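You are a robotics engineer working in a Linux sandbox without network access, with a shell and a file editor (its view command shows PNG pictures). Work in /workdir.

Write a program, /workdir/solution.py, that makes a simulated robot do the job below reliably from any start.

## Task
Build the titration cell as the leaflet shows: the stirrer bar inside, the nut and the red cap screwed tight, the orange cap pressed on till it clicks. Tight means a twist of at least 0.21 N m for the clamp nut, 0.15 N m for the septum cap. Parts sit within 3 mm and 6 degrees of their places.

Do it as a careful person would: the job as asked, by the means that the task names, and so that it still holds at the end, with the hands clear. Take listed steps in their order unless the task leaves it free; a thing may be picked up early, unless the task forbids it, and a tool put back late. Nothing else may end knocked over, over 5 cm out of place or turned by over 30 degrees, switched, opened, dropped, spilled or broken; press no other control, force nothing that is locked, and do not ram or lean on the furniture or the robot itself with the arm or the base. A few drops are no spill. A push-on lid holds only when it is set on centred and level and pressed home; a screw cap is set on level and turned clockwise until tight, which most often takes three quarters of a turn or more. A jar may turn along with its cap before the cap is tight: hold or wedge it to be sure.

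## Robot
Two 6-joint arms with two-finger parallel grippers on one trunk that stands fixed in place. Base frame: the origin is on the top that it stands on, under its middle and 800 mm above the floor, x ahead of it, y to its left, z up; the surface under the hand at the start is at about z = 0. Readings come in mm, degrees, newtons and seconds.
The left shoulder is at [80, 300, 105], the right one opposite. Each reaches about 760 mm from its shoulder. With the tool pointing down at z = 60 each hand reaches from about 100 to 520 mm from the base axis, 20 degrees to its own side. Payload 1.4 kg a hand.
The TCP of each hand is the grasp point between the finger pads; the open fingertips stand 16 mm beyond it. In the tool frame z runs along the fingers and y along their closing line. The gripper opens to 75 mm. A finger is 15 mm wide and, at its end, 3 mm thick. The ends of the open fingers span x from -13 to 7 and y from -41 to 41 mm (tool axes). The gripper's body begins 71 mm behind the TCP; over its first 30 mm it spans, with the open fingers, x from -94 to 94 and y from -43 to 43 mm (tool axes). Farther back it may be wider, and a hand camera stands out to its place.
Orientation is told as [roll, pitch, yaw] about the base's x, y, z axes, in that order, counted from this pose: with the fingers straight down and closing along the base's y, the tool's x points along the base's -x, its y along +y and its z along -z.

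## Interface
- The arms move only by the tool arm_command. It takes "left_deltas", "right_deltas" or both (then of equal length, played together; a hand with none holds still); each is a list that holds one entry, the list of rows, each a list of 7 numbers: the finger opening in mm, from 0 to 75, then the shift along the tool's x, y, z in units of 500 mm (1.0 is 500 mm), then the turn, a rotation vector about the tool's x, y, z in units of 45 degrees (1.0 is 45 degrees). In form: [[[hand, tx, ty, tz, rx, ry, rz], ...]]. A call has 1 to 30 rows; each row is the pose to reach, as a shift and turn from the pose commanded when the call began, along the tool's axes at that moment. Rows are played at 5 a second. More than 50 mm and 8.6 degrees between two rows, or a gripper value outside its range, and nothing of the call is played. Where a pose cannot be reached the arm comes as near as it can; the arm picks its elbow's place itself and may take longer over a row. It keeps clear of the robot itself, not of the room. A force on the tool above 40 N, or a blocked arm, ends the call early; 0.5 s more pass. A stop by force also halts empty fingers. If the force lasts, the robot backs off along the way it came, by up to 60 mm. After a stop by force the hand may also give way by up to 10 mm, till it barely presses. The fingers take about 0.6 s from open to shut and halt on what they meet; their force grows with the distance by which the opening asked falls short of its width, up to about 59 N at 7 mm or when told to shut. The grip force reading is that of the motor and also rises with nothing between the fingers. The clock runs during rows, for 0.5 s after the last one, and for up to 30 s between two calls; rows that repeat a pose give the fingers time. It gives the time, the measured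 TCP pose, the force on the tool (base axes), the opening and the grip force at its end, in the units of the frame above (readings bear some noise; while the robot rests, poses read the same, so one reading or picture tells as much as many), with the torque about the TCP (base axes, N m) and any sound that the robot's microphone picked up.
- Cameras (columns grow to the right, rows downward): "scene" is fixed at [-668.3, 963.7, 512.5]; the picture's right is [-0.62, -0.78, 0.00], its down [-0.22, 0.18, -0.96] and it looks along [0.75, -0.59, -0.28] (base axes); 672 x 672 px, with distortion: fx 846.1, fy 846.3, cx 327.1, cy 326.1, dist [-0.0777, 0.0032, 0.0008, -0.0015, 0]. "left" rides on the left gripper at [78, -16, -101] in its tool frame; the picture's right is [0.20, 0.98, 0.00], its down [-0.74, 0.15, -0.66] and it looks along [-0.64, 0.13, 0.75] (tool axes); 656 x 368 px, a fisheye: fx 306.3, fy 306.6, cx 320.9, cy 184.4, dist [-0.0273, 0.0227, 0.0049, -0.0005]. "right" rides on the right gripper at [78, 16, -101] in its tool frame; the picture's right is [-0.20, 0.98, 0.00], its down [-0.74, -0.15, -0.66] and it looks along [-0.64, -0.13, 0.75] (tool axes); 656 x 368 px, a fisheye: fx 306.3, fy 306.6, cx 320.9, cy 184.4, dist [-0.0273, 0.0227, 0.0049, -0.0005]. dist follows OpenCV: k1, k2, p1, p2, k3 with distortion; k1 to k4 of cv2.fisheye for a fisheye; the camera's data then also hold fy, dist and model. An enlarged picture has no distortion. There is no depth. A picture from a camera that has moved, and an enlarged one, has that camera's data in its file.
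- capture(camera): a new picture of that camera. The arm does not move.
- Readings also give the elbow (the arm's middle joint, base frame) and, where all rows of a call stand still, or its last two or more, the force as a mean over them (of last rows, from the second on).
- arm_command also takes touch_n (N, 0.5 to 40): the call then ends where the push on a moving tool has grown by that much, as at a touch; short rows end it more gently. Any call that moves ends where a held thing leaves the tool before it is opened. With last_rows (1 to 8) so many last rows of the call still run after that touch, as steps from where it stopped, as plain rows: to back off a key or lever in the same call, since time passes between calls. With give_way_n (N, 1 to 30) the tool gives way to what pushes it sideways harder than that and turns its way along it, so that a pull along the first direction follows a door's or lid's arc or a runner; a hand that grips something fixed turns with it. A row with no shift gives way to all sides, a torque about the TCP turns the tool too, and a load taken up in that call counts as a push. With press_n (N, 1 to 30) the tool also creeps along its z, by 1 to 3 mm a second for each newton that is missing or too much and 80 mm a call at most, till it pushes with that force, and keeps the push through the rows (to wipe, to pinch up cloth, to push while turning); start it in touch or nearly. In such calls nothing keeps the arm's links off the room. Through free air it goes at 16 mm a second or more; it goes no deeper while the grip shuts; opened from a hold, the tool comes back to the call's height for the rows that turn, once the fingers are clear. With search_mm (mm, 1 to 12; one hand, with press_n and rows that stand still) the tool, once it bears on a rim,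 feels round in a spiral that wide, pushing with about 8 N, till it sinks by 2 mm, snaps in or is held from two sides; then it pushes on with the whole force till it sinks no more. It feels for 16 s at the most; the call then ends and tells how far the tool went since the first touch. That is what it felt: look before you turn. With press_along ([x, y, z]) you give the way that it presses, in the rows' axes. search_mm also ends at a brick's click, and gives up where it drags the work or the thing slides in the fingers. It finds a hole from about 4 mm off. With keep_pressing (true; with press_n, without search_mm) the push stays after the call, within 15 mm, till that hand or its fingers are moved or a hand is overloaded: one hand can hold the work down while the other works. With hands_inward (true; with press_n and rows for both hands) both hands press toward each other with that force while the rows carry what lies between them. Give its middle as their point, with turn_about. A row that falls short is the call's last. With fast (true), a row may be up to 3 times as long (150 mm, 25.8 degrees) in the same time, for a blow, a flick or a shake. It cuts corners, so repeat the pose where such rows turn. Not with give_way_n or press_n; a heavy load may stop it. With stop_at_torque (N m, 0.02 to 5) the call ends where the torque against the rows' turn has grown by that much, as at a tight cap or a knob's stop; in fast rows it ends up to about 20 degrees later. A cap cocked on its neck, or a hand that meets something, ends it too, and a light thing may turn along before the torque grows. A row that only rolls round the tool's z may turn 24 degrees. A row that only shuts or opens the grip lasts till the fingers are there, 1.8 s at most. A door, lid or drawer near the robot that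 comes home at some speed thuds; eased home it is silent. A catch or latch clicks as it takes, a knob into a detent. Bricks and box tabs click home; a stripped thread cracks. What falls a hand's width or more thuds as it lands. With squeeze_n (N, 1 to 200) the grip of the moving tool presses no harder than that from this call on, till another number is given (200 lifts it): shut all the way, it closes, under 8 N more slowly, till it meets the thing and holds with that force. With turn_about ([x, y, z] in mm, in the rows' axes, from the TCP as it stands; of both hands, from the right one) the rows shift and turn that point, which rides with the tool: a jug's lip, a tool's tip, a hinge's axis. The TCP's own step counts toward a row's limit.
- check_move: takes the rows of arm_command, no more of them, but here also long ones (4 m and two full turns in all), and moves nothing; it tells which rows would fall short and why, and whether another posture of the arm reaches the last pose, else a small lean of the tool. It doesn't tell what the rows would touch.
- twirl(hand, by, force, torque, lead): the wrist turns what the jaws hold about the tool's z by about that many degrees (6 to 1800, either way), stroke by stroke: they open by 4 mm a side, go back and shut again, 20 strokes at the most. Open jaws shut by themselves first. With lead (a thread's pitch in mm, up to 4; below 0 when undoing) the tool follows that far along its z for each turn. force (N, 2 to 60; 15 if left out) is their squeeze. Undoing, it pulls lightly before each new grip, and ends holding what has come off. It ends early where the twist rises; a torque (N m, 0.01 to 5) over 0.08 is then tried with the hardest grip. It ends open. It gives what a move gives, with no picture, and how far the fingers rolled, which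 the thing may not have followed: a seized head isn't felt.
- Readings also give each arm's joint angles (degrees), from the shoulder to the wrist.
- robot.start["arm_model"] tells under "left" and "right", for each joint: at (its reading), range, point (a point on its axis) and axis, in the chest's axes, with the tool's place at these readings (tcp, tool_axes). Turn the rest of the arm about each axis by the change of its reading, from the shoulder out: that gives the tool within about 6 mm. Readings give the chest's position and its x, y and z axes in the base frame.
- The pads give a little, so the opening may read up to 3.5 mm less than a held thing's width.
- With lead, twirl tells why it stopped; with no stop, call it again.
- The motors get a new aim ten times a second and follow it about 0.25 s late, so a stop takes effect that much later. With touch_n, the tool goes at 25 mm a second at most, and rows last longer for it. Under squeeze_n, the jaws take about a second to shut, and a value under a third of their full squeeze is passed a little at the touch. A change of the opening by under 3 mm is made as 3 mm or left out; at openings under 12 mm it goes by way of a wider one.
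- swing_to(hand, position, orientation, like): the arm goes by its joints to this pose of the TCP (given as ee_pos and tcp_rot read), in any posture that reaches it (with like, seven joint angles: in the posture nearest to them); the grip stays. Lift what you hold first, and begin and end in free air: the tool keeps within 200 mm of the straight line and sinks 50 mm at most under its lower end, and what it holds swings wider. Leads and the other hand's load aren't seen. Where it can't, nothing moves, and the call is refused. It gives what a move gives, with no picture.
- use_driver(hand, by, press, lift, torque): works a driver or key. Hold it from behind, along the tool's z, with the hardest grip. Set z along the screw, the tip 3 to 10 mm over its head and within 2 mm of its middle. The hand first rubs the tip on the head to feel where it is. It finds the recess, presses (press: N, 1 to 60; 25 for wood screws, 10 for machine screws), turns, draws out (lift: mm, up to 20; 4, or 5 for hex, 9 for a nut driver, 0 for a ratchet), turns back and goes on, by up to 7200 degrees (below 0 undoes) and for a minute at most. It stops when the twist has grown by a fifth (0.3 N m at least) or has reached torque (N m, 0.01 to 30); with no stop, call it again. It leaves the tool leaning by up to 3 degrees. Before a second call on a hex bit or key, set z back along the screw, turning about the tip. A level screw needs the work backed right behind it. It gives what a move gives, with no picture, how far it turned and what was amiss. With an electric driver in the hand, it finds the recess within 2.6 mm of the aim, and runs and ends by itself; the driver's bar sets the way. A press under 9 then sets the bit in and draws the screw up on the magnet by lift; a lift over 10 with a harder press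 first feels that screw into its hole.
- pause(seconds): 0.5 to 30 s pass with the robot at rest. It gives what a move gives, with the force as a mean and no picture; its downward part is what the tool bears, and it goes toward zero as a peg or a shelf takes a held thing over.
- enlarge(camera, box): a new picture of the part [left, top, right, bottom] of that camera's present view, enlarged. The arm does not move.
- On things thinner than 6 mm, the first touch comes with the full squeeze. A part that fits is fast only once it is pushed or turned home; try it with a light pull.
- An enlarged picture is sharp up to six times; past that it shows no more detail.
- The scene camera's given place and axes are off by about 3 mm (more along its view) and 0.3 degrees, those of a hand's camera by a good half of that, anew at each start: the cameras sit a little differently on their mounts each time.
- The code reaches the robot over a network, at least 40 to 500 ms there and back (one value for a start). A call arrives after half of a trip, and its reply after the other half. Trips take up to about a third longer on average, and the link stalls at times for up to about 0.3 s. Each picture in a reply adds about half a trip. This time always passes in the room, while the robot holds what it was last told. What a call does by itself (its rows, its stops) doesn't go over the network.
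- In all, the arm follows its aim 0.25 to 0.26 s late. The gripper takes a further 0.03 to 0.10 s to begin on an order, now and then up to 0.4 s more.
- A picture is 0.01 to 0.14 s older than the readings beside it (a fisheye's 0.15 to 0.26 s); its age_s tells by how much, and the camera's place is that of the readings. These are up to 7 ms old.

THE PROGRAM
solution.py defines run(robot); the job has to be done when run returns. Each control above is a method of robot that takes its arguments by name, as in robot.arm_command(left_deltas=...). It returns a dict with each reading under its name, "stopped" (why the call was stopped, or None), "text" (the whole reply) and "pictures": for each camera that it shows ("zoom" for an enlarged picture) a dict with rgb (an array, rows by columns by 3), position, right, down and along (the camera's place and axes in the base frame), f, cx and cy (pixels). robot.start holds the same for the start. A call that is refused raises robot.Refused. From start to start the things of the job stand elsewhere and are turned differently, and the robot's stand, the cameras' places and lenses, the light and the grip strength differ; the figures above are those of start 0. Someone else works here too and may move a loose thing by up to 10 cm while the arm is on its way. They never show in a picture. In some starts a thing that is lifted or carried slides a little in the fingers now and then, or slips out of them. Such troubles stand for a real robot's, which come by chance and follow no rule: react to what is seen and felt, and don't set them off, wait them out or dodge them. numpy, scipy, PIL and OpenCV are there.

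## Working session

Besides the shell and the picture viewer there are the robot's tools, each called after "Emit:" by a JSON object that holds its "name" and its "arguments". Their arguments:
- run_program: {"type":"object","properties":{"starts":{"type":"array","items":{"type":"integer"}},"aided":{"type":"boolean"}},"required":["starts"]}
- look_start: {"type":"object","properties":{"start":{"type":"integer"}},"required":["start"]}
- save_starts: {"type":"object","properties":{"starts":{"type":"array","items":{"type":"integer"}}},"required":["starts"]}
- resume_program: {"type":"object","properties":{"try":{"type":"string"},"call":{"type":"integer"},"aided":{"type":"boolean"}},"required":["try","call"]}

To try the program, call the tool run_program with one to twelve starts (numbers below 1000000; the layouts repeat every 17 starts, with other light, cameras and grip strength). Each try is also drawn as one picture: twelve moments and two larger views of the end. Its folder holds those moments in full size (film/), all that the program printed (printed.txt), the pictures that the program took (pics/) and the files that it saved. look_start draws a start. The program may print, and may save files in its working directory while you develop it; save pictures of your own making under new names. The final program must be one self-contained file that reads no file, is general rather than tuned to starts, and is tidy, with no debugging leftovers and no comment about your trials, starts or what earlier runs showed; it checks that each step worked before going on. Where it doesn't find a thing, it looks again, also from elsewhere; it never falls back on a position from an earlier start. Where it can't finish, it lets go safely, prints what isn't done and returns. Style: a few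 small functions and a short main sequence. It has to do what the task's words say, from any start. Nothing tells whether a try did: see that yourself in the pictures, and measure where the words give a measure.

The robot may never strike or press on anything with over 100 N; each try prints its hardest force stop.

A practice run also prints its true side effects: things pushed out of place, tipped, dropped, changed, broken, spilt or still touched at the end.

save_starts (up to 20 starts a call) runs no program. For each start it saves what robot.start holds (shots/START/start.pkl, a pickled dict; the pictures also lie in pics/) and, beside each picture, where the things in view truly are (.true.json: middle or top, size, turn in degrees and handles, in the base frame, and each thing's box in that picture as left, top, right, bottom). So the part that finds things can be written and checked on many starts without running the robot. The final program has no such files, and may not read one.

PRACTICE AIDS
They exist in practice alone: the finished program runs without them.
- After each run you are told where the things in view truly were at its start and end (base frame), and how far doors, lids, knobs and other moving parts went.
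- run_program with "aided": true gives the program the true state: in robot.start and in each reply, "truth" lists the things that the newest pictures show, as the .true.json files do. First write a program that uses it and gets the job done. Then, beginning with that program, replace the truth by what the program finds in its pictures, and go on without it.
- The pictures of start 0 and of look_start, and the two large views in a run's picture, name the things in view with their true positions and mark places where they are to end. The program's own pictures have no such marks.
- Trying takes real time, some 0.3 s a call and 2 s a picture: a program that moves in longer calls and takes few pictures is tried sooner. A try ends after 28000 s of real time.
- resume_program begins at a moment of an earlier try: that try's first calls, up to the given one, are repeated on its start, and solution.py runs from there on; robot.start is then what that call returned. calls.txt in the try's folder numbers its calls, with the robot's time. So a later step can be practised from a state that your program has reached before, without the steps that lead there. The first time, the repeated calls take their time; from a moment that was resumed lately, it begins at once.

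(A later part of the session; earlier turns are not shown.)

```bash
cd /workdir && ls -la . src dev runs 2>/dev/null | head -120 && wc -l src/*.py
```

```text
.:
total 100
drwxr-xr-x  8 agent agent  4096 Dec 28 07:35 .
drwxr-xr-x 22 root  root   4096 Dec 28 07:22 ..
drwxr-xr-x  2 agent agent  4096 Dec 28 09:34 dev
drwxr-xr-x  2 agent agent  4096 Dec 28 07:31 pics
drwxr-xr-x 32 agent agent  4096 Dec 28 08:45 runs
drwxr-xr-x 19 agent agent  4096 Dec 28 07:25 shots
-rw-r--r--  1 agent agent 63212 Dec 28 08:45 solution.py
drwxr-xr-x  2 agent agent  4096 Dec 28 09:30 src
drwxr-xr-x  3 agent agent  4096 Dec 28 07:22 start0

dev:
total 196
drwxr-xr-x 2 agent agent 4096 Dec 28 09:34 .
drwxr-xr-x 8 agent agent 4096 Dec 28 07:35 ..
-rw-r--r-- 1 agent agent 2538 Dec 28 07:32 base.py
-rw-r--r-- 1 agent agent 1146 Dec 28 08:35 crop.py
-rw-r--r-- 1 agent agent 3912 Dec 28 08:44 devtools.py
-rw-r--r-- 1 agent agent 1730 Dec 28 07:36 ex.py
-rw-r--r-- 1 agent agent 1204 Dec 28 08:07 fake.py
-rw-r--r-- 1 agent agent  812 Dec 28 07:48 lay.py
-rw-r--r-- 1 agent agent 2852 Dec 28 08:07 lib.py
-rw-r--r-- 1 agent agent 1207 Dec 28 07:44 m2.py
-rw-r--r-- 1 agent agent 1655 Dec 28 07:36 main1.py
-rw-r--r-- 1 agent agent 3598 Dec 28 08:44 main10.py
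-rw-r--r-- 1 agent agent  836 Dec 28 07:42 main2.py
-rw-r--r-- 1 agent agent 2332 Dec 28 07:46 main3.py
-rw-r--r-- 1 agent agent 1652 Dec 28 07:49 main4.py
-rw-r--r-- 1 agent agent  687 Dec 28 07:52 main5.py
-rw-r--r-- 1 agent agent  769 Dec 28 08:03 main6.py
-rw-r--r-- 1 agent agent 1609 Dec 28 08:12 main7.py
-rw-r--r-- 1 agent agent  295 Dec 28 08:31 main8.py
-rw-r--r-- 1 agent agent  681 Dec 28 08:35 main9.py
-rw-r--r-- 1 agent agent 2304 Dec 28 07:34 meas.py
-rwxr-xr-x 1 agent agent  137 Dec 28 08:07 mk.sh
-rw-r--r-- 1 agent agent  754 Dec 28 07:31 mont.py
-rw-r--r-- 1 agent agent 4504 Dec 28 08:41 prof.py
-rw-r--r-- 1 agent agent  661 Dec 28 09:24 sh.py
-rw-r--r-- 1 agent agent  543 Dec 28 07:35 t1.py
-rw-r--r-- 1 agent agent  613 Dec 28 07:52 t10.py
-rw-r--r-- 1 agent agent 1083 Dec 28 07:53 t11.py
-rw-r--r-- 1 agent agent  897 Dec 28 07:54 t12.py
-rw-r--r-- 1 agent agent  636 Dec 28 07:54 t13.py
-rw-r--r-- 1 agent agent  931 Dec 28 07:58 t14.py
-rw-r--r-- 1 agent agent 1126 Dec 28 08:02 t15.py
-rw-r--r-- 1 agent agent  231 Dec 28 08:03 t16.py
-rw-r--r-- 1 agent agent  588 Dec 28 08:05 t17.py
-rw-r--r-- 1 agent agent  366 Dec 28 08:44 t18.py
-rw-r--r-- 1 agent agent 1455 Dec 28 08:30 t19.py
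-rw-r--r-- 1 agent agent  771 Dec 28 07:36 t2.py
-rw-r--r-- 1 agent agent 2069 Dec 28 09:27 t20.py
-rw-r--r-- 1 agent agent 1189 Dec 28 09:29 t21.py
-rw-r--r-- 1 agent agent 1742 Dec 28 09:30 t22.py
-rw-r--r-- 1 agent agent 1338 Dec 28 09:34 t23.py
-rw-r--r-- 1 agent agent  374 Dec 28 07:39 t3.py
-rw-r--r-- 1 agent agent 1014 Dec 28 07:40 t4.py
-rw-r--r-- 1 agent agent  733 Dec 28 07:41 t5.py
-rw-r--r-- 1 agent agent 1538 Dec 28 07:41 t6.py
-rw-r--r-- 1 agent agent  227 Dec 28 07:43 t7.py
-rw-r--r-- 1 agent agent 1340 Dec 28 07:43 t8.py
-rw-r--r-- 1 agent agent  972 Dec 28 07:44 t9.py

runs:
total 128
drwxr-xr-x 32 agent agent 4096 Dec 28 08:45 .
drwxr-xr-x  8 agent agent 4096 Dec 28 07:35 ..
drwxr-xr-x  4 agent agent 4096 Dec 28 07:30 002_start0
drwxr-xr-x  4 agent agent 4096 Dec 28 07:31 003_start0
drwxr-xr-x  4 agent agent 4096 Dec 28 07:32 004_start12
drwxr-xr-x  4 agent agent 4096 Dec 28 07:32 004_start6
drwxr-xr-x  4 agent agent 4096 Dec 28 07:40 005_start12
drwxr-xr-x  4 agent agent 4096 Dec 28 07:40 005_start29
drwxr-xr-x  4 agent agent 4096 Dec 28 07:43 006_start6
drwxr-xr-x  4 agent agent 4096 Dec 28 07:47 007_start6
drwxr-xr-x  4 agent agent 4096 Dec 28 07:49 008_start6
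drwxr-xr-x  4 agent agent 4096 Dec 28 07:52 009_start6
drwxr-xr-x  4 agent agent 4096 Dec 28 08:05 010_start6
drwxr-xr-x  5 agent agent 4096 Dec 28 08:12 011_start6
drwxr-xr-x  5 agent agent 4096 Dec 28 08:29 012_start6
drwxr-xr-x  5 agent agent 4096 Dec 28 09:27 013_start102
drwxr-xr-x  5 agent agent 4096 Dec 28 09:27 013_start103
drwxr-xr-x  5 agent agent 4096 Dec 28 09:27 013_start104
drwxr-xr-x  5 agent agent 4096 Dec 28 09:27 013_start105
drwxr-xr-x  5 agent agent 4096 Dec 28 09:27 013_start106
drwxr-xr-x  5 agent agent 4096 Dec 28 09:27 013_start107
drwxr-xr-x  5 agent agent 4096 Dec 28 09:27 013_start109
drwxr-xr-x  5 agent agent 4096 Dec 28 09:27 013_start110
drwxr-xr-x  5 agent agent 4096 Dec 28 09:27 013_start111
drwxr-xr-x  5 agent agent 4096 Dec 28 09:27 013_start112
drwxr-xr-x  5 agent agent 4096 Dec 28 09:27 013_start113
drwxr-xr-x  5 agent agent 4096 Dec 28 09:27 013_start116
drwxr-xr-x  5 agent agent 4096 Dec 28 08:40 014_start12
drwxr-xr-x  5 agent agent 4096 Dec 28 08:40 014_start6
drwxr-xr-x  5 agent agent 4096 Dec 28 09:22 015_start1
drwxr-xr-x  5 agent agent 4096 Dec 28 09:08 015_start12
drwxr-xr-x  5 agent agent 4096 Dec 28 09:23 015_start6

src:
total 92
drwxr-xr-x 2 agent agent  4096 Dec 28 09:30 .
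drwxr-xr-x 8 agent agent  4096 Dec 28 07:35 ..
-rw-r--r-- 1 agent agent  2478 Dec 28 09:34 10_geometry.py
-rw-r--r-- 1 agent agent  5677 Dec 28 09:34 20_solids.py
-rw-r--r-- 1 agent agent  5788 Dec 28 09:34 30_parts.py
-rw-r--r-- 1 agent agent  7603 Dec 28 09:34 40_vision.py
-rw-r--r-- 1 agent agent  4442 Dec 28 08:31 50_kinematics.py
-rw-r--r-- 1 agent agent  8800 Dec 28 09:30 55_world.py
-rw-r--r-- 1 agent agent 11347 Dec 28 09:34 60_planning.py
-rw-r--r-- 1 agent agent  4727 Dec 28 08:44 70_rig.py
-rw-r--r-- 1 agent agent  7099 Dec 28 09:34 75_finding.py
-rw-r--r-- 1 agent agent  6538 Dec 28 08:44 80_skills.py
   93 src/10_geometry.py
  123 src/20_solids.py
  102 src/30_parts.py
  141 src/40_vision.py
   82 src/50_kinematics.py
  183 src/55_world.py
  226 src/60_planning.py
   99 src/70_rig.py
  134 src/75_finding.py
  148 src/80_skills.py
 1331 total
```

```bash
cd /workdir && cat src/10_geometry.py src/20_solids.py src/30_parts.py
```

```text
"""Builds the titration cell of the leaflet with two arms and their hand cameras.

Every part is a solid of known shape.  Its pose is measured by fitting the edges of that shape
to camera pictures, and the arms are steered by what the cameras see.  Units: mm, degrees, N.
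"""
import itertools

import cv2
import numpy as np
from scipy.spatial import ConvexHull, cKDTree
from scipy.spatial.transform import Rotation

# ---------------------------------------------------------------- poses (4 x 4 matrices)

UP = np.array([0.0, 0.0, 1.0])
STAR = np.vstack([np.eye(3), -np.eye(3)])
FINGERS_DOWN = np.diag([-1.0, 1.0, -1.0])
inv, norm = np.linalg.inv, np.linalg.norm


def unit(v):
    return np.asarray(v, float) / (norm(v, axis=-1, keepdims=True) + 1e-12)


def rot(vector):
    """The rotation matrix of a rotation vector in degrees."""
    return cv2.Rodrigues(np.radians(np.array(vector, float)))[0]


def rotvec(R):
    return np.degrees(Rotation.from_matrix(R[:3, :3]).as_rotvec())


def pose(place=(0, 0, 0), R=np.eye(3)):
    T = np.eye(4)
    T[:3, :3], T[:3, 3] = R, place
    return T


def spin(degrees):
    return pose(R=rot([0, 0, degrees]))


def carry(T, points):
    """The points as placed by one pose, or by each pose of a stack."""
    if T.ndim > 2:
        return points @ T[:, :3, :3].swapaxes(1, 2) + T[:, None, :3, 3]
    return np.asarray(points, float) @ T[:3, :3].T + T[:3, 3]


def shifted(T, by):
    return pose(by) @ T


def nudged(T, step):
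    """T shifted by step[:3] and turned about its own origin by step[3:], in outer axes."""
    return pose(T[:3, 3] + step[:3], rot(step[3:]) @ T[:3, :3])


def gap(A, B):
    """The step that nudges A into B."""
    return np.r_[B[:3, 3] - A[:3, 3], rotvec(B[:3, :3] @ A[:3, :3].T)]


def lever(offset):
    """Turns a step about one point into the same step about a point that much farther on."""
    M = np.eye(6)
    M[:3, 3:] = np.radians(np.cross(offset, np.eye(3)))
    return M


def swing(a, b):
    """The smallest rotation vector that turns direction a into direction b."""
    axis = np.cross(a, b)
    return unit(axis) * np.degrees(np.arctan2(norm(axis), np.dot(a, b)))


def angle(a, b):
    return np.degrees(np.arctan2(norm(np.cross(a, b)), np.dot(a, b)))


def heading(v):
    return np.degrees(np.arctan2(v[1], v[0]))


def wrap(degrees):
    return (degrees + 180) % 360 - 180


def circle(n):
    a = np.arange(n) * 2 * np.pi / n
    return np.c_[np.cos(a), np.sin(a), np.zeros(n)]


# ---------------------------------------------------------------- solids

class Lathe:
    """A solid turned about an upright axis; its (radius, height) profile runs up the outside."""

    def __init__(self, profile, at=(0, 0), clear=False, smooth=()):
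        self.profile, self.at, self.clear = np.array(profile, float), np.r_[at, 0.0], clear
        run = unit(np.diff(self.profile, axis=0))
        self.outward = np.c_[run[:, 1], -run[:, 0]]
        self.corners = [i for i, (r, _) in enumerate(self.profile) if r > 0 and i not in smooth]
        self.rough = self.skin(max(2, self.profile[:, 0].max() / 4))

    def edges(self, eye, step):
        """Points, tangents and outward directions of the rims and outlines seen from the eye."""
        found = []
        for i in self.corners:
            r, z = self.profile[i]
            ring = circle(max(10, int(2 * np.pi * r / step)))
            out = unit(self.outward[max(i - 1, 0):i + 1].sum(0))
            found.append((ring * r + UP * z + self.at, np.cross(UP, ring), ring * out[0] + UP * out[1]))
        e = eye - self.at
        for (r0, z0), (r1, z1) in zip(self.profile, self.profile[1:]):
            if z1 - z0 < max(1.5, 0.7 * step):
                continue
            cosine = (r0 + (r1 - r0) * (e[2] - z0) / (z1 - z0)) / (np.hypot(e[0], e[1]) + 1e-9)
            n = max(1, int((z1 - z0) / step))
            for side in (-1, 1) if abs(cosine) < 1 else ():
                a = np.arctan2(e[1], e[0]) + side * np.arccos(cosine)
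                out = np.array([np.cos(a), np.sin(a), 0])
                along = out * (r1 - r0) + UP * (z1 - z0)
                points = self.at + out * r0 + UP * z0 + np.outer((np.arange(n) + 0.5) / n, along)
                found.append((points, np.tile(unit(along), (n, 1)), np.tile(out, (n, 1))))
        return found

    def skin(self, step):
        rings = [ends for a, b in zip(self.profile, self.profile[1:])
                 for ends in np.linspace(a, b, int(norm(b - a) / step) + 2)]
        return np.vstack([circle(int(2 * np.pi * r / step) + 3) * r + UP * z for r, z in rings]) + self.at

    def hides(self, eye, points):
        if self.clear:
            return np.zeros(len(points), bool)
        e, d = eye - self.at, (points - eye)[:, None]
        (r0, z0), (r1, z1) = self.profile[:-1].T, self.profile[1:].T
        rise = np.where(abs(z1 - z0) < 1e-3, 1e-3, z1 - z0)
        ra, rb = r0 + (r1 - r0) * (e[2] - z0) / rise, (r1 - r0) * d[..., 2] / rise
        a = d[..., 0] ** 2 + d[..., 1] ** 2 - rb ** 2 + 1e-12
        b = e[0] * d[..., 0] + e[1] * d[..., 1] - ra * rb
        square = b ** 2 - a * (e[0] ** 2 + e[1] ** 2 - ra ** 2)
        hit = np.zeros(len(points), bool)
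        for side in (-1, 1):
            t = (-b + side * np.sqrt(abs(square))) / a
            share = (e[2] + t * d[..., 2] - z0) / rise
            hit |= ((square > 0) & (t > 0) & (t < 1) & (share >= 0) & (share <= 1)).any(1)
        return hit


class Block:
    """The convex hull of some points."""

    clear = False

    def __init__(self, points):
        hull = ConvexHull(points)
        self.planes = np.unique(hull.equations.round(4), axis=0)
        self.facets = hull.points[hull.simplices]
        normals, seams = hull.equations[:, :3], []
        for i, k in np.argwhere(hull.neighbors > np.arange(len(normals))[:, None]):
            a, b = np.delete(self.facets[i], k, axis=0)
            n, m, count = normals[i], normals[hull.neighbors[i, k]], int(norm(b - a) + 0.5)
            if n @ m < 0.9999:
                seams += [(a + (b - a) * (j + 0.5) / count, unit(b - a), n, m) for j in range(count)]
        self.seams, self.rough = np.array(seams).swapaxes(0, 1), skin([self], 15)

    def edges(self, eye, step):
        points, along, n, m = self.seams[:, ::max(1, int(step))]
        facing = np.sign([((eye - points) * n).sum(1), ((eye - points) * m).sum(1)]).sum(0)
        seen = (facing == 0) | ((facing > 0) & ((n * m).sum(1) < 0.6))
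        return [(points[seen], along[seen], unit(n + m)[seen])]

    def skin(self, step):
        found = []
        for a, b, c in self.facets:
            n = int(max(norm(b - a), norm(c - b), norm(a - c)) / step) + 1
            i, j = np.triu_indices(n + 1)
            found.append(a + np.outer(j - i, b - a) / n + np.outer(i, c - a) / n)
        return np.vstack(found)

    def hides(self, eye, points):
        start = self.planes[:, :3] @ eye + self.planes[:, 3] + 0.15
        slope = (points - eye) @ self.planes[:, :3].T + 1e-9
        t = -start / slope
        enter, leave = np.where(slope < 0, t, 0).max(1), np.where(slope > 0, t, 1).min(1)
        return np.maximum(enter, 0) < np.minimum(leave, 1)


def box(low, high, rounding=0):
    inner = np.array(list(itertools.product(*zip(np.add(low, rounding), np.subtract(high, rounding)))))
    bulge = unit([d for d in itertools.product(range(3), repeat=3) if any(d)]) * rounding
    return Block(np.vstack([c + bulge * np.sign(c - inner.mean(0)) for c in inner]))


def skin(solids, step):
    """Points on the surface of some solids, about a step apart."""
    points = np.vstack([solid.skin(step) for solid in solids])
    return points[np.unique(np.floor(points / (0.8 * step)), axis=0, return_index=True)[1]]


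def corners(points):
    return points[ConvexHull(points).vertices]


def hidden(eye, points, bodies):
    """Which points the bodies, given as (solids, pose), hide from the eye."""
    mask = np.zeros(len(points), bool)
    for solids, T in bodies:
        back = inv(T)
        e, p = carry(back, eye), carry(back, points)
        for solid in solids:
            mask[~mask] = solid.hides(e, p[~mask])
    return mask



# ---------------------------------------------------------------- the parts and the hands

class Part:
    """A thing on the bench.  Its origin is under its foot, with z along its axis.

    mark: the colour by which it is spotted, and between which heights it has it.
    grip: its width where it is held, and the point of that axis to which the fingertips reach down.
    seat: the part that takes it, its place there, and how far it slides in.
    """

    def __init__(self, solids, mark, grip=None, seat=None, round=True, foot=0):
        self.solids, self.round, self.foot = solids, round, foot
        self.width, self.tips = grip or (None, None)
        self.host, self.seat, self.travel = seat or (None, None, None)
        coarse = skin(solids, 8)
        self.height, self.size = coarse[:, 2].max(), norm(np.ptp(coarse, axis=0)) / 2
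        self.middle = (coarse.min(0) + coarse.max(0)) / 2
        self.cloud, self.hull = skin(solids, 2 if self.size < 200 else 8), corners(coarse)
        self.colour, low, high = mark
        paint = skin([solid for solid in solids if not solid.clear], 2 if self.size < 200 else 8)
        self.paint = corners(paint[(paint[:, 2] >= low) & (paint[:, 2] <= high)])
        self.mark = (self.paint.min(0) + self.paint.max(0)) / 2
        self.mark_radius = np.sqrt(np.sort(np.ptp(self.paint, axis=0))[1:].prod()) / 2


def port(at, top, outer, bore):
    """A socket on the lid: a tube with a broken outer edge and a funnel into its bore."""
    return Lathe([(outer, 20.4), (outer, top - 0.5), (outer - 0.5, top), (bore + 1.2, top),
                  (bore, top - 1.2), (bore, top - 12)], at, smooth=[5])


def rim(radius, height, at):
    return Lathe([(radius, height + 0.1), (radius, height)], at, smooth=[1])


def lid_solids():
    ear = circle(32) * 15 + [0, 66, 0]
    plate = [circle(64) * 48.7 + UP * 6.3, circle(64) * 49 + UP * 20.4, ear + UP * 6.3, ear + UP * 20.4]
    return [Block(np.vstack(plate)), Lathe([(0, 0), (49, 0), (49, 15)], smooth=[2]), rim(4.35, 20.4, (0, 66)),
            port((0, 0), 38.4, 15, 10.3), port((0, -31), 46.4, 8, 4.1),
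            port((-22, 20), 32.4, 9.4, 6.2), port((22, 20), 32.4, 9.4, 6.2)]


def stand_solids():
    return [box((-70, -68.3, 0), (70, 87.7, 41), 4.3), Lathe([(46, 41), (46, 49), (0, 49)]),
            Lathe([(42.25, 65), (42.25, 112), (38.75, 112)], clear=True, smooth=[0]),
            Lathe([(8, 41), (8, 112), (4, 112), (4, 133), (3, 134), (0, 134)], (0, 66))]


def turned(*profile):
    return Lathe([(0, profile[0][1]), *profile, (0, profile[-1][1])])


def glass(*profile):
    return Lathe(profile, clear=True)


PARTS = {
    "stand": Part(stand_solids(), ("white", 0, 41), round=False),
    "lid": Part(lid_solids(), ("white", 0, 21), (16, (0, -31, 29)), ("stand", (0, 0, 105.7), 22), round=False),
    "electrode holder": Part([box((-78.5, -22, 0), (78.5, 22, 50), 2)], ("pale blue", 0, 50), round=False),
    "stopper holder": Part([box((-68.5, -22, 0), (68.5, 22, 21), 2)], ("pale blue", 0, 21), round=False),
    "leaflet": Part([Block([(x, y + d, z) for x in (-210, 210) for y, z in ((-96, 0), (90, 265)) for d in (0, 2)]),
                     box((-210, -90, 0), (210, 96, 1))], ("white", 2, 265), round=False),
    "stirrer bar": Part([turned((2, 0), (4, 2), (4, 28), (2, 30))], ("grey", 10, 30), (8, (0, 0, 17)),
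                        ("stand", (4, 0, 64), 48)),
    "clamp nut": Part([turned((9, 0), (9, 5.2), (14, 5.2), (14, 16.6), (13.6, 17), (4.45, 17))], ("brass", 5, 17), (28, (0, 0, 5)),
                      ("lid", (0, 66, 20.4), 8)),
    "septum": Part([turned((3.2, 0), (4, 0.7), (4, 6.1), (7.5, 6.1), (7.5, 15.2), (6.7, 16))], ("grey", 6, 16), (15, (0, 0, 8)),
                   ("lid", (0, -31, 40.3), 6)),
    "red cap": Part([turned((12.5, 0), (12.45, 20.5), (12, 21), (3.45, 21))], ("red", 0, 21), (25, (0, 0, 7)),
                    ("lid", (0, -31, 37), 19)),
    "yellow stopper": Part([turned((5.2, 0), (6, 0.8), (6, 14.1), (9, 14.1), (9, 30.5), (7.5, 32))], ("yellow", 14, 32), (18, (0, 0, 20)),
                           ("lid", (22, 20, 18.4), 14)),
    "blue electrode": Part([glass((6, 0), (6, 76.5)),
                            turned((8.5, 76.5), (8.5, 107), (6.5, 109), (4.5, 109), (4.5, 118))],
                           ("blue", 76, 109), (17, (0, 0, 92)), ("lid", (-22, 20, -44.1), 76.5), foot=6),
    "green electrode": Part([glass((9, 0), (10, 1.2), (10, 72)),
                             turned((13, 72), (13, 98), (7.5, 98), (5.5, 96.8))],
                            ("green", 72, 98), (26, (0, 0, 86)), ("lid", (0, 0, -33.6), 72)),
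    "drying tube": Part([glass((5, 0), (5, 13), (9.5, 13), (9.5, 63)), turned((7.65, 15.7), (7.65, 50.4))],
                        ("tan", 15, 51), (19, (0, 0, 42)), ("green electrode", (0, 0, 85), 13), foot=37),
    "orange cap": Part([turned((12.5, 0), (12.5, 14), (10.5, 16))], ("orange", 0, 16), (25, (0, 0, 4)),
                       ("drying tube", (0, 0, 51), 12)),
}


def finger(sign):
    def hull(*sections):
        return Block([(x, sign * y, z) for z, back, thick in sections for x in (back, 7) for y in (0, thick)])
    return [hull((15.5, -4, 3), (-13, -35, 7), (-28, -55, 13)), hull((-28, -55, 13), (-40, -90, 18), (-70, -95, 25))]


SIDES = {"left": 1, "right": -1}
FINGERS = {sign: finger(sign) for sign in (-1, 1)}
PALMS = {side: [box((-94, -43, -80), (7, 43, -55)), Lathe([(30, -170), (30, -80)], (-44, 0)),
                box((76, -18 * sign - 12, -124), (100, -18 * sign + 12, -103))] for side, sign in SIDES.items()}
PAD, PAD_END = np.array([-1.0, 0, 8]), np.array([1.0, 0, 12])
FIXTURES = skin([Lathe([(48, 0), (48, 45), (28, 45), (28, 120)])]
                + [Lathe([(48, 0), (48, 150), (0, 150)], (60, 300 * sign)) for sign in SIDES.values()], 6)
```

```bash
cd /workdir && cat src/40_vision.py src/50_kinematics.py src/55_world.py
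```

```text
# ---------------------------------------------------------------- pictures and edge fitting

class View:
    """One picture with its camera, and the bodies that may stand in the way."""

    def __init__(self, picture, camera=None):
        axes = np.c_[picture["right"], picture["down"], picture["along"]]
        self.T = pose(picture["position"], Rotation.from_matrix(axes).as_matrix())
        self.lens, self.rgb, self.camera, self.screens = picture, picture["rgb"], camera, []
        self.size = np.array(self.rgb.shape[1::-1])
        self.smooth = cv2.GaussianBlur(self.rgb.astype(np.float32), (0, 0), 0.9)

    @property
    def eye(self):
        return self.T[:3, 3]

    def project(self, points):
        p = (np.asarray(points) - self.eye) @ self.T[:3, :3]
        xy, k = p[..., :2] / np.maximum(p[..., 2:], 1e-3), self.lens.get("dist")
        if self.lens.get("model") == "fisheye":
            t = np.arctan2(norm(p[..., :2], axis=-1, keepdims=True), p[..., 2:])
            xy = unit(p[..., :2]) * t * np.polyval([*k[3::-1], 1], np.minimum(t, 1.5) ** 2)
        elif k is not None:
            x, y, r2 = xy[..., 0], xy[..., 1], np.minimum((xy ** 2).sum(-1), 2.5)
            scale = 1 + k[0] * r2 + k[1] * r2 ** 2 + k[4] * r2 ** 3
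            xy = np.stack([x * scale + 2 * k[2] * x * y + k[3] * (r2 + 2 * x * x),
                           y * scale + 2 * k[3] * x * y + k[2] * (r2 + 2 * y * y)], -1)
        f = self.lens["f"]
        return xy * [f, self.lens.get("fy", f)] + [self.lens["cx"] - 0.5, self.lens["cy"] - 0.5]

    def slopes(self, points):
        """Pixels per mm for shifts of the points along x, y and z, as (n, 3, 2)."""
        return (self.project(points[:, None] + 0.1 * np.eye(3)) - self.project(points)[:, None]) * 10

    def scale(self, point):
        """Pixels per mm across the line of sight at a point."""
        return np.sqrt(np.linalg.svd(self.slopes(np.array([point]))[0])[1].prod()) + 1e-6

    def inside(self, uv, margin=3):
        return ((uv > margin) & (uv < self.size - margin)).all(-1)

    def shown(self, points):
        """The share of some points that lie in the picture with nothing in front of them."""
        return np.mean(self.inside(self.project(points)) & ~hidden(self.eye, points, self.screens))

    def outline(self, solids, T, step):
        """The edges of a body that show in this picture: points, pixels, normals in the picture."""
        eye = carry(inv(T), self.eye)
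        points, along, out = (np.vstack(x) for x in zip(*(e for s in solids for e in s.edges(eye, step))))
        probes, points = carry(T, points + 0.2 * out), carry(T, points)
        uv = self.project(points)
        keep = self.inside(uv)
        keep[keep] = ~hidden(self.eye, probes[keep], [(solids, T)] + self.screens)
        tangent = unit(self.project(points[keep] + 0.1 * along[keep] @ T[:3, :3].T) - uv[keep])
        return points[keep], uv[keep], tangent[:, ::-1] * [1, -1]

    def crossings(self, uv, normals, reach):
        """Where edges of the picture cross each normal, and how clear they are (0 to 1)."""
        s = np.arange(-reach - 2, reach + 3)
        sideways = normals[:, ::-1] * [1, -1]
        line = uv[:, None] + normals[:, None] * s[:, None]
        profile = sum(cv2.remap(self.smooth, (line + sideways[:, None] * k).astype(np.float32), None,
                                cv2.INTER_LINEAR, borderMode=cv2.BORDER_REPLICATE)
                      for k in (-3, -1.5, 0, 1.5, 3)) / 5
        g = norm(profile[:, 2:] - profile[:, :-2], axis=2)
        before, here, after = g[:, :-2], g[:, 1:-1], g[:, 2:]
        peak = (here > before) & (here >= after)
        offsets = s[2:-2] + np.where(peak, 0.5 * (after - before) / (2 * here - before - after + 1e-9), 0)
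        grain = self.grain * np.sqrt((profile[:, 2:-2].mean(2) + 30) / 110)
        return offsets, peak * here ** 3 / (here ** 3 + grain ** 3)

    @property
    def grain(self):
        """The contrast above which an edge stands out from the picture's noise."""
        if not hasattr(self, "_grain"):
            steps = norm(self.smooth[::3, 2::3][:, :self.size[0] // 3 - 1]
                         - self.smooth[::3, ::3][:, :self.size[0] // 3 - 1], axis=2)
            self._grain = max(2.5, 2.5 * np.percentile(steps, 40))
        return self._grain


def edge_equations(view, solids, T, blur):
    """Normal equations for the nudge that lays a body's edges on the picture's."""
    scale = view.scale(T[:3, 3])
    points, uv, normals = view.outline(solids, T, max(1.0, 4 / scale))
    if len(points) < 6:
        return np.zeros((6, 6)), np.zeros(6), 0, 0
    sigma = max(blur * scale, 0.9)
    offsets, clear = view.crossings(uv, normals, int(3 * sigma) + 1)
    pull = clear * np.exp(-0.5 * (offsets / sigma) ** 2)
    total = pull.sum(1)
    miss, weight = (pull * offsets).sum(1) / (total + 1e-9), total / (total + 0.25)
    along = np.einsum("nij,nj->ni", view.slopes(points), normals)
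    J = np.c_[along, np.radians(np.cross(points - T[:3, 3], along))]
    weight = weight / (2 * sigma) ** 2
    return J.T @ (J * weight[:, None]), J.T @ (weight * miss), pull.max(1).sum(), len(points)


def fit(view, solids, T, expected, doubt, coarse):
    """Refine a pose against a prior.  Returns it, its information, the share and number of edges."""
    prior = inv(doubt)
    for blur in np.geomspace(coarse, 0.15, 14):
        H, b, found, count = edge_equations(view, solids, T, blur)
        T = nudged(T, np.linalg.solve(H + prior, b + prior @ gap(T, expected)))
    return T, H, found / max(count, 1), count


def edge_maps(view, shrink, bins=8):
    """How clearly an edge of each direction passes near each pixel of the shrunken picture."""
    small = cv2.resize(np.sqrt(view.smooth + 8) * 16, None, fx=shrink, fy=shrink, interpolation=cv2.INTER_AREA)
    gx, gy = cv2.Sobel(small, -1, 1, 0, scale=0.25), cv2.Sobel(small, -1, 0, 1, scale=0.25)
    xx, xy, yy = (gx * gx).sum(2), (gx * gy).sum(2), (gy * gy).sum(2)
    power, direction = np.hypot(xx - yy, 2 * xy), np.arctan2(2 * xy, xx - yy)
    clear = power / (power + (2.5 * np.sqrt(np.median(power)) + 6) ** 2)
    maps = [clear * np.exp(4 * (np.cos(direction - 2 * np.pi * k / bins) - 1)) for k in range(bins)]
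    maps = [cv2.GaussianBlur(m.astype(np.float32), (0, 0), 0.9) for m in maps]
    return [m - 0.6 * cv2.blur(m, (11, 11)) for m in maps]


def seek(view, solids, guesses, reach, cell, count=3):
    """Slide each guess across the line of sight by up to `reach`; the poses that match best."""
    scale = view.scale(guesses[0][:3, 3])
    shrink = min(1.0, 1 / (cell * scale))
    n = int(reach * scale * shrink) + 1
    maps = [np.pad(m, n) for m in edge_maps(view, shrink)]
    found = []
    for T in guesses:
        points, uv, normals = view.outline(solids, T, 2 / (scale * shrink))
        if len(points) < 10:
            continue
        bins = np.round(np.arctan2(normals[:, 1], normals[:, 0]) * len(maps) / np.pi).astype(int) % len(maps)
        cells = np.unique(np.c_[((uv + 0.5) * shrink).astype(int), bins], axis=0)
        score = sum(maps[k][v:v + 2 * n + 1, u:u + 2 * n + 1] for u, v, k in cells
                    if v + 2 * n < maps[0].shape[0] and u + 2 * n < maps[0].shape[1]) / (len(cells) + 10)
        for v, u in np.argwhere(score == cv2.dilate(score, np.ones((5, 5)))):
            found.append((score[v, u], T, points.mean(0), np.array([u - n, v - n]) / shrink))
    found.sort(key=lambda f: -f[0])
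    return [shifted(T, np.linalg.pinv(view.slopes(centre[None])[0].T) @ pixels)
            for _, T, centre, pixels in found[:count]]


# ---------------------------------------------------------------- arm kinematics

STIFFNESS = np.array([80, 80, 80, 10, 10, 10])  # N m per radian


def tool_pose(reply, side):
    R = Rotation.from_euler("xyz", reply[side + "_tcp_rot"], degrees=True).as_matrix()
    return pose(reply[side + "_ee_pos"], R @ FINGERS_DOWN)


def leaning(place, bearing, lean):
    """A tool pose with a level closing line whose fingers point down and by `lean` to `bearing`."""
    return pose(place, rot([0, 0, bearing]) @ rot([0, -lean, 0]) @ FINGERS_DOWN)


class Linkage:
    """One arm: a turret, three parallel pitch joints, a side swing and a roll."""

    def __init__(self, start, side):
        model, used = start["arm_model"][side], [0, 1, 3, 4, 5, 6]
        self.at, self.range = np.array(model["at"])[used], np.array(model["range"])[used]
        self.points = np.array(model["point"])[used] + start["chest position"]
        self.axes = unit(np.array(model["axis"])[used])
        tool = Rotation.from_matrix(np.transpose(model["tool_axes"])).as_matrix()
        self.tool = pose(np.add(model["tcp"], start["chest position"]), tool)
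        self.wrist = self.points[5] + self.axes[5] * ((self.points[4] - self.points[5]) @ self.axes[5])
        self.crank = carry(inv(self.tool), self.wrist)
        self.base, self.shoulder = self.points[0], self.points[1]
        self.lengths = norm(np.diff(np.vstack([self.points[1:4], self.wrist]), axis=0), axis=1)
        self.signs = np.sign([self.axes[0][2], 1, 1, 1, self.axes[4] @ unit(self.wrist - self.base),
                              -self.axes[5] @ tool[:, 2]])
        self.zero = self.at - self.signs * self._angles(self.tool[None])[0][0]

    def _angles(self, T):
        x, z = T[:, :3, 0], T[:, :3, 2]
        wrist = T[:, :3, :3] @ self.crank + T[:, :3, 3]
        out = unit((wrist - self.base) * [1, 1, 0])
        side = np.cross(UP, out)
        down = unit(z - side * (z * side).sum(1, keepdims=True))
        knuckle = wrist - down * self.lengths[2]
        shoulder = self.base * [1, 1, 0] + UP * self.shoulder[2] + out * norm((self.shoulder - self.base)[:2])
        ahead, high = ((knuckle - shoulder) * out).sum(1), (knuckle - shoulder)[:, 2]
        span, (a, b) = np.hypot(ahead, high), self.lengths[:2]
        upper = np.arctan2(ahead, high) - np.arccos(np.clip((a * a + span ** 2 - b * b) / (2 * a * span), -1, 1))
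        bend = np.arccos(np.clip((span ** 2 - a * a - b * b) / (2 * a * b), -1, 1))
        pitch = np.pi - np.arctan2((down * out).sum(1), -down[:, 2])
        back = np.cross(side, down)
        roll = np.arctan2((np.cross(back, x) * -z).sum(1), (back * x).sum(1))
        q = np.c_[np.arctan2(out[:, 1], out[:, 0]), upper, bend, pitch - upper - bend,
                  np.arcsin((z * side).sum(1)), roll]
        elbow = shoulder + a * (out * np.sin(upper)[:, None] + UP * np.cos(upper)[:, None])
        return np.degrees(q), np.stack([shoulder, elbow, knuckle, wrist], 1)

    def solve(self, T, offsets=0):
        """For a stack of tool poses: joint angles, the least room to a joint's end, the arm's bends."""
        q, bends = self._angles(np.reshape(T, (-1, 4, 4)))
        room = q[:, 2] - 12
        q = self.zero + self.signs * q - offsets
        return q, np.minimum(room, np.minimum(q - self.range[:, 0], self.range[:, 1] - q).min(1)), bends

    def forward(self, q):
        """The tool pose at these joint angles, with a point on each joint's axis and that axis."""
        T, points, axes = np.eye(4), [], []
        for point, axis, turn in zip(self.points, self.axes, q - self.at):
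            points.append(carry(T, point))
            axes.append(T[:3, :3] @ axis)
            T = T @ pose(point, rot(axis * turn)) @ pose(-point)
        return T @ self.tool, np.array(points), np.array(axes)


    def raised(self, turret, roll):
        """The joint angles that hold the hand high and near, turned outward and rolled as given."""
        sign = np.sign(self.base[1])
        return self.zero + self.signs * [sign * turret, -20, 82, 89, 0, sign * roll]

    def straining(self, T, point, force):
        """The pose to command so that the soft joints, held at pose T, exert a force at a point."""
        q = self.solve(T)[0][0]
        plain, points, axes = self.forward(q)
        torques = np.cross(axes, (point - points) / 1000) @ force
        return self.forward(q + np.degrees(torques / STIFFNESS))[0] @ inv(plain) @ T


# ---------------------------------------------------------------- what is where

FLAWS = np.r_[1.5, 2, 2, 3, 2, 2, [0.7] * 4, 2, 2, 3]  # joint offsets, sag, shift of the base
DRIFT = np.r_[[1.0] * 3, [0.3] * 3]                    # what else changes from posture to posture
SEEN, FOUND, CLEAR = 0.35, 0.45, 0.55                  # shares of a thing's edges that fit a picture


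def spread(mm, degrees):
    return np.diag(np.square(np.r_[np.broadcast_to(mm, 3), np.broadcast_to(degrees, 3)]))


class World:
    """A Kalman filter over the arms' flaws, the cameras' mounts and the poses of the things.

    Each thing and camera is kept relative to its parent: the bench (None), a hand or a thing.
    """

    def __init__(self, start):
        self.links = {side: Linkage(start, side) for side in SIDES}
        self.flaws = {side: np.zeros(len(FLAWS) + 6) for side in SIDES}
        self.read = {side: tool_pose(start, side) for side in SIDES}
        self.opening = {side: start[side + "_opening"] for side in SIDES}
        self.parent, self.local, self.slot, size = {}, {}, {}, 0
        for name in [*SIDES, *(side + " camera" for side in SIDES), *PARTS]:
            self.slot[name] = slice(size, size + (len(FLAWS) + 6 if name in SIDES else 6))
            size = self.slot[name].stop
        self.P = np.zeros((size, size))
        for side, sign in SIDES.items():
            self.P[self.slot[side], self.slot[side]] = np.diag(np.r_[FLAWS, DRIFT] ** 2)
            mount = inv(self.read[side]) @ View(start["pictures"][side]).T
            self.put(side + " camera", pose((77.7, -16.1 * sign, -101), mount[:3, :3]), spread(1, 0.25), side)

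    @property
    def things(self):
        return [name for name in PARTS if name in self.local]

    def put(self, name, local, doubt, parent=None):
        slot = self.slot[name]
        self.parent[name], self.local[name] = parent, local
        self.P[slot], self.P[:, slot] = 0, 0
        self.P[slot, slot] = doubt

    def forget(self, name):
        self.local.pop(name, None)

    def loosen(self, name, doubt):
        self.P[self.slot[name], self.slot[name]] += doubt

    def true_tool(self, side, read):
        """Where a hand truly is at a reading, and how that depends on the arm's flaws."""
        link, flaws = self.links[side], self.flaws[side]
        q = link.solve(read)[0][0]
        plain, points, axes = link.forward(q)
        load = np.cross(UP, carry(plain, [-30, 0, -100]) - points)
        bend = np.c_[np.eye(6), np.diag((load * axes).sum(1) / 300)[:, 1:5]]
        T, points, axes = link.forward(q + bend @ flaws[:10])
        T = nudged(shifted(T @ inv(plain) @ read, flaws[10:13]), flaws[13:])
        joints = np.c_[np.radians(np.cross(axes, T[:3, 3] - points)), axes].T
        return T, np.c_[joints @ bend, np.eye(6)[:, :3], np.eye(6)]

    def reading_for(self, side, T):
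        read = T
        for _ in range(4):
            read = read @ inv(self.true_tool(side, read)[0]) @ T
        return read

    def locate(self, name):
        """A pose, and how errors of the state nudge it."""
        J = np.zeros((6, len(self.P)))
        if name is None:
            return np.eye(4), J
        if name in SIDES:
            T, J[:, self.slot[name]] = self.true_tool(name, self.read[name])
            return T, J
        base, J = self.locate(self.parent[name])
        T = base @ self.local[name]
        J = lever(T[:3, 3] - base[:3, 3]) @ J
        J[:, self.slot[name]] += np.kron(np.eye(2), base[:3, :3])
        return T, J

    def __getitem__(self, name):
        return self.locate(name)[0]

    def against(self, name, other):
        """A pose, and how errors of the state nudge it as seen from another."""
        (T, J), (base, K) = self.locate(name), self.locate(other)
        return T, J - lever(T[:3, 3] - base[:3, 3]) @ K

    def hand_over(self, name, parent):
        """From now on the thing moves with another parent."""
        (T, J), base, F = self.against(name, parent), self[parent], np.eye(len(self.P))
        F[self.slot[name]] = np.kron(np.eye(2), base[:3, :3].T) @ J
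        self.parent[name], self.local[name], self.P = parent, inv(base) @ T, F @ self.P @ F.T

    def moved(self, side, read, opening):
        step = gap(self.read[side], read)
        kept = np.exp(-norm(step[:3]) / 300 - norm(step[3:]) / 60)
        drift = slice(self.slot[side].stop - 6, self.slot[side].stop)
        self.flaws[side][-6:] *= kept
        self.P[drift] *= kept
        self.P[:, drift] *= kept
        self.P[drift, drift] += np.diag(DRIFT ** 2) * (1 - kept ** 2)
        self.read[side], self.opening[side] = read, opening

    def learn(self, J, doubt, step, H):
        """Take in a fit that moved a pose by `step`, from a prior `doubt`, with information H."""
        gain = self.P @ J.T
        change = gain @ np.linalg.solve(doubt, step)
        self.P = self.P - gain @ np.linalg.solve(np.eye(6) + H @ doubt, H) @ gain.T
        self.P = (self.P + self.P.T) / 2
        for side in SIDES:
            self.flaws[side] += change[self.slot[side]]
        for name in self.local:
            self.local[name] = nudged(self.local[name], change[self.slot[name]])

    def constrain(self, name, rows, misses, tolerances):
        """Take in that a thing's own pose has to change by `misses` along the given rows."""
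        J, rows = np.eye(len(self.P))[self.slot[name]], rows / np.array(tolerances)[:, None]
        doubt, H = J @ self.P @ J.T, rows.T @ rows
        self.learn(J, doubt, np.linalg.solve(inv(doubt) + H, rows.T @ np.divide(misses, tolerances)), H)

    def hand_bodies(self, side, T):
        return [(PALMS[side][:2], T)] + [(FINGERS[sign], T @ pose([0, sign * self.opening[side] / 2, 0]))
                                         for sign in FINGERS]

    def both_hands(self):
        return [body for side in SIDES for body in self.hand_bodies(side, self[side])]

    def screens(self, eye, target, radius, without=None):
        """The bodies near the line from the eye to a ball around a target."""
        found, ray = [], target - eye
        for name in self.things:
            T = self[name]
            middle = carry(T, PARTS[name].middle)
            share = np.clip((middle - eye) @ ray / (ray @ ray), 0, 1)
            if name != without and norm(eye + share * ray - middle) < PARTS[name].size + share * radius + 5:
                found.append((PARTS[name].solids, T))
        return found

    def match(self, view, name, blur=None):
        """Fit a thing to a picture.  Returns how well it fits (0 to 1), and what `learn` takes."""
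        part, (T, J) = PARTS[name], self.against(name, view.camera)
        view.T, middle = self[view.camera], carry(T, part.middle)
        view.screens = self.screens(view.eye, middle, part.size, name) + self.both_hands()
        ray, doubt = middle - view.eye, J @ self.P @ J.T
        across = (np.eye(3) - np.outer(unit(ray), unit(ray))) @ lever(middle - T[:3, 3])[:3]
        reach = min(3 * np.sqrt(np.linalg.eigvalsh(across @ doubt @ across.T)[-1]), 80)
        bias = spread(0.1 + part.size / 600, 0.1 + 6 / part.size)
        bias[:3, :3] += np.outer(ray, ray) * (0.005 + 0.15 / part.size) ** 2
        doubt = doubt + lever(T[:3, 3] - middle) @ bias @ lever(T[:3, 3] - middle).T
        cell = 0.3 + min(part.size / 40, reach / 8)
        starts = [T] if blur or reach < 2.5 else [T] + seek(view, part.solids, [T], reach + 2, cell)
        best = (0, None)
        for start in starts:
            fitted, H, share, count = fit(view, part.solids, start, T, doubt, blur or max(1.3, 1.5 * cell))
            step = gap(T, fitted)
            share *= count / (count + 10) / (1 + (step @ np.linalg.solve(doubt, step) / 50) ** 2)
            if share > best[0]:
                best = (share, (J, doubt, step, H))
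        return best

    def measure(self, view, name, least=SEEN):
        """Learn from a picture of a thing, if it shows.  Where it fits badly, the filter may be too sure."""
        (share, lesson), sure = self.match(view, name), self.P.copy()
        if share < CLEAR:
            self.unsettle(name)
            second = self.match(view, name)
            if second[0] > max(share + 0.08, FOUND):
                share, lesson = second
            else:
                self.P = sure
        if share > least:
            self.learn(*lesson)
        return share > least

    def unsettle(self, name):
        """Allow for a thing and both hands being some millimetres from where they are thought to be."""
        self.loosen(name, spread(3, 2.5) if self.parent[name] in SIDES or PARTS[name].round else spread(1.5, 0.7))
        for side in SIDES:
            drift = slice(self.slot[side].stop - 6, self.slot[side].stop)
            self.P[drift, drift] += np.diag(2 * DRIFT) ** 2
```

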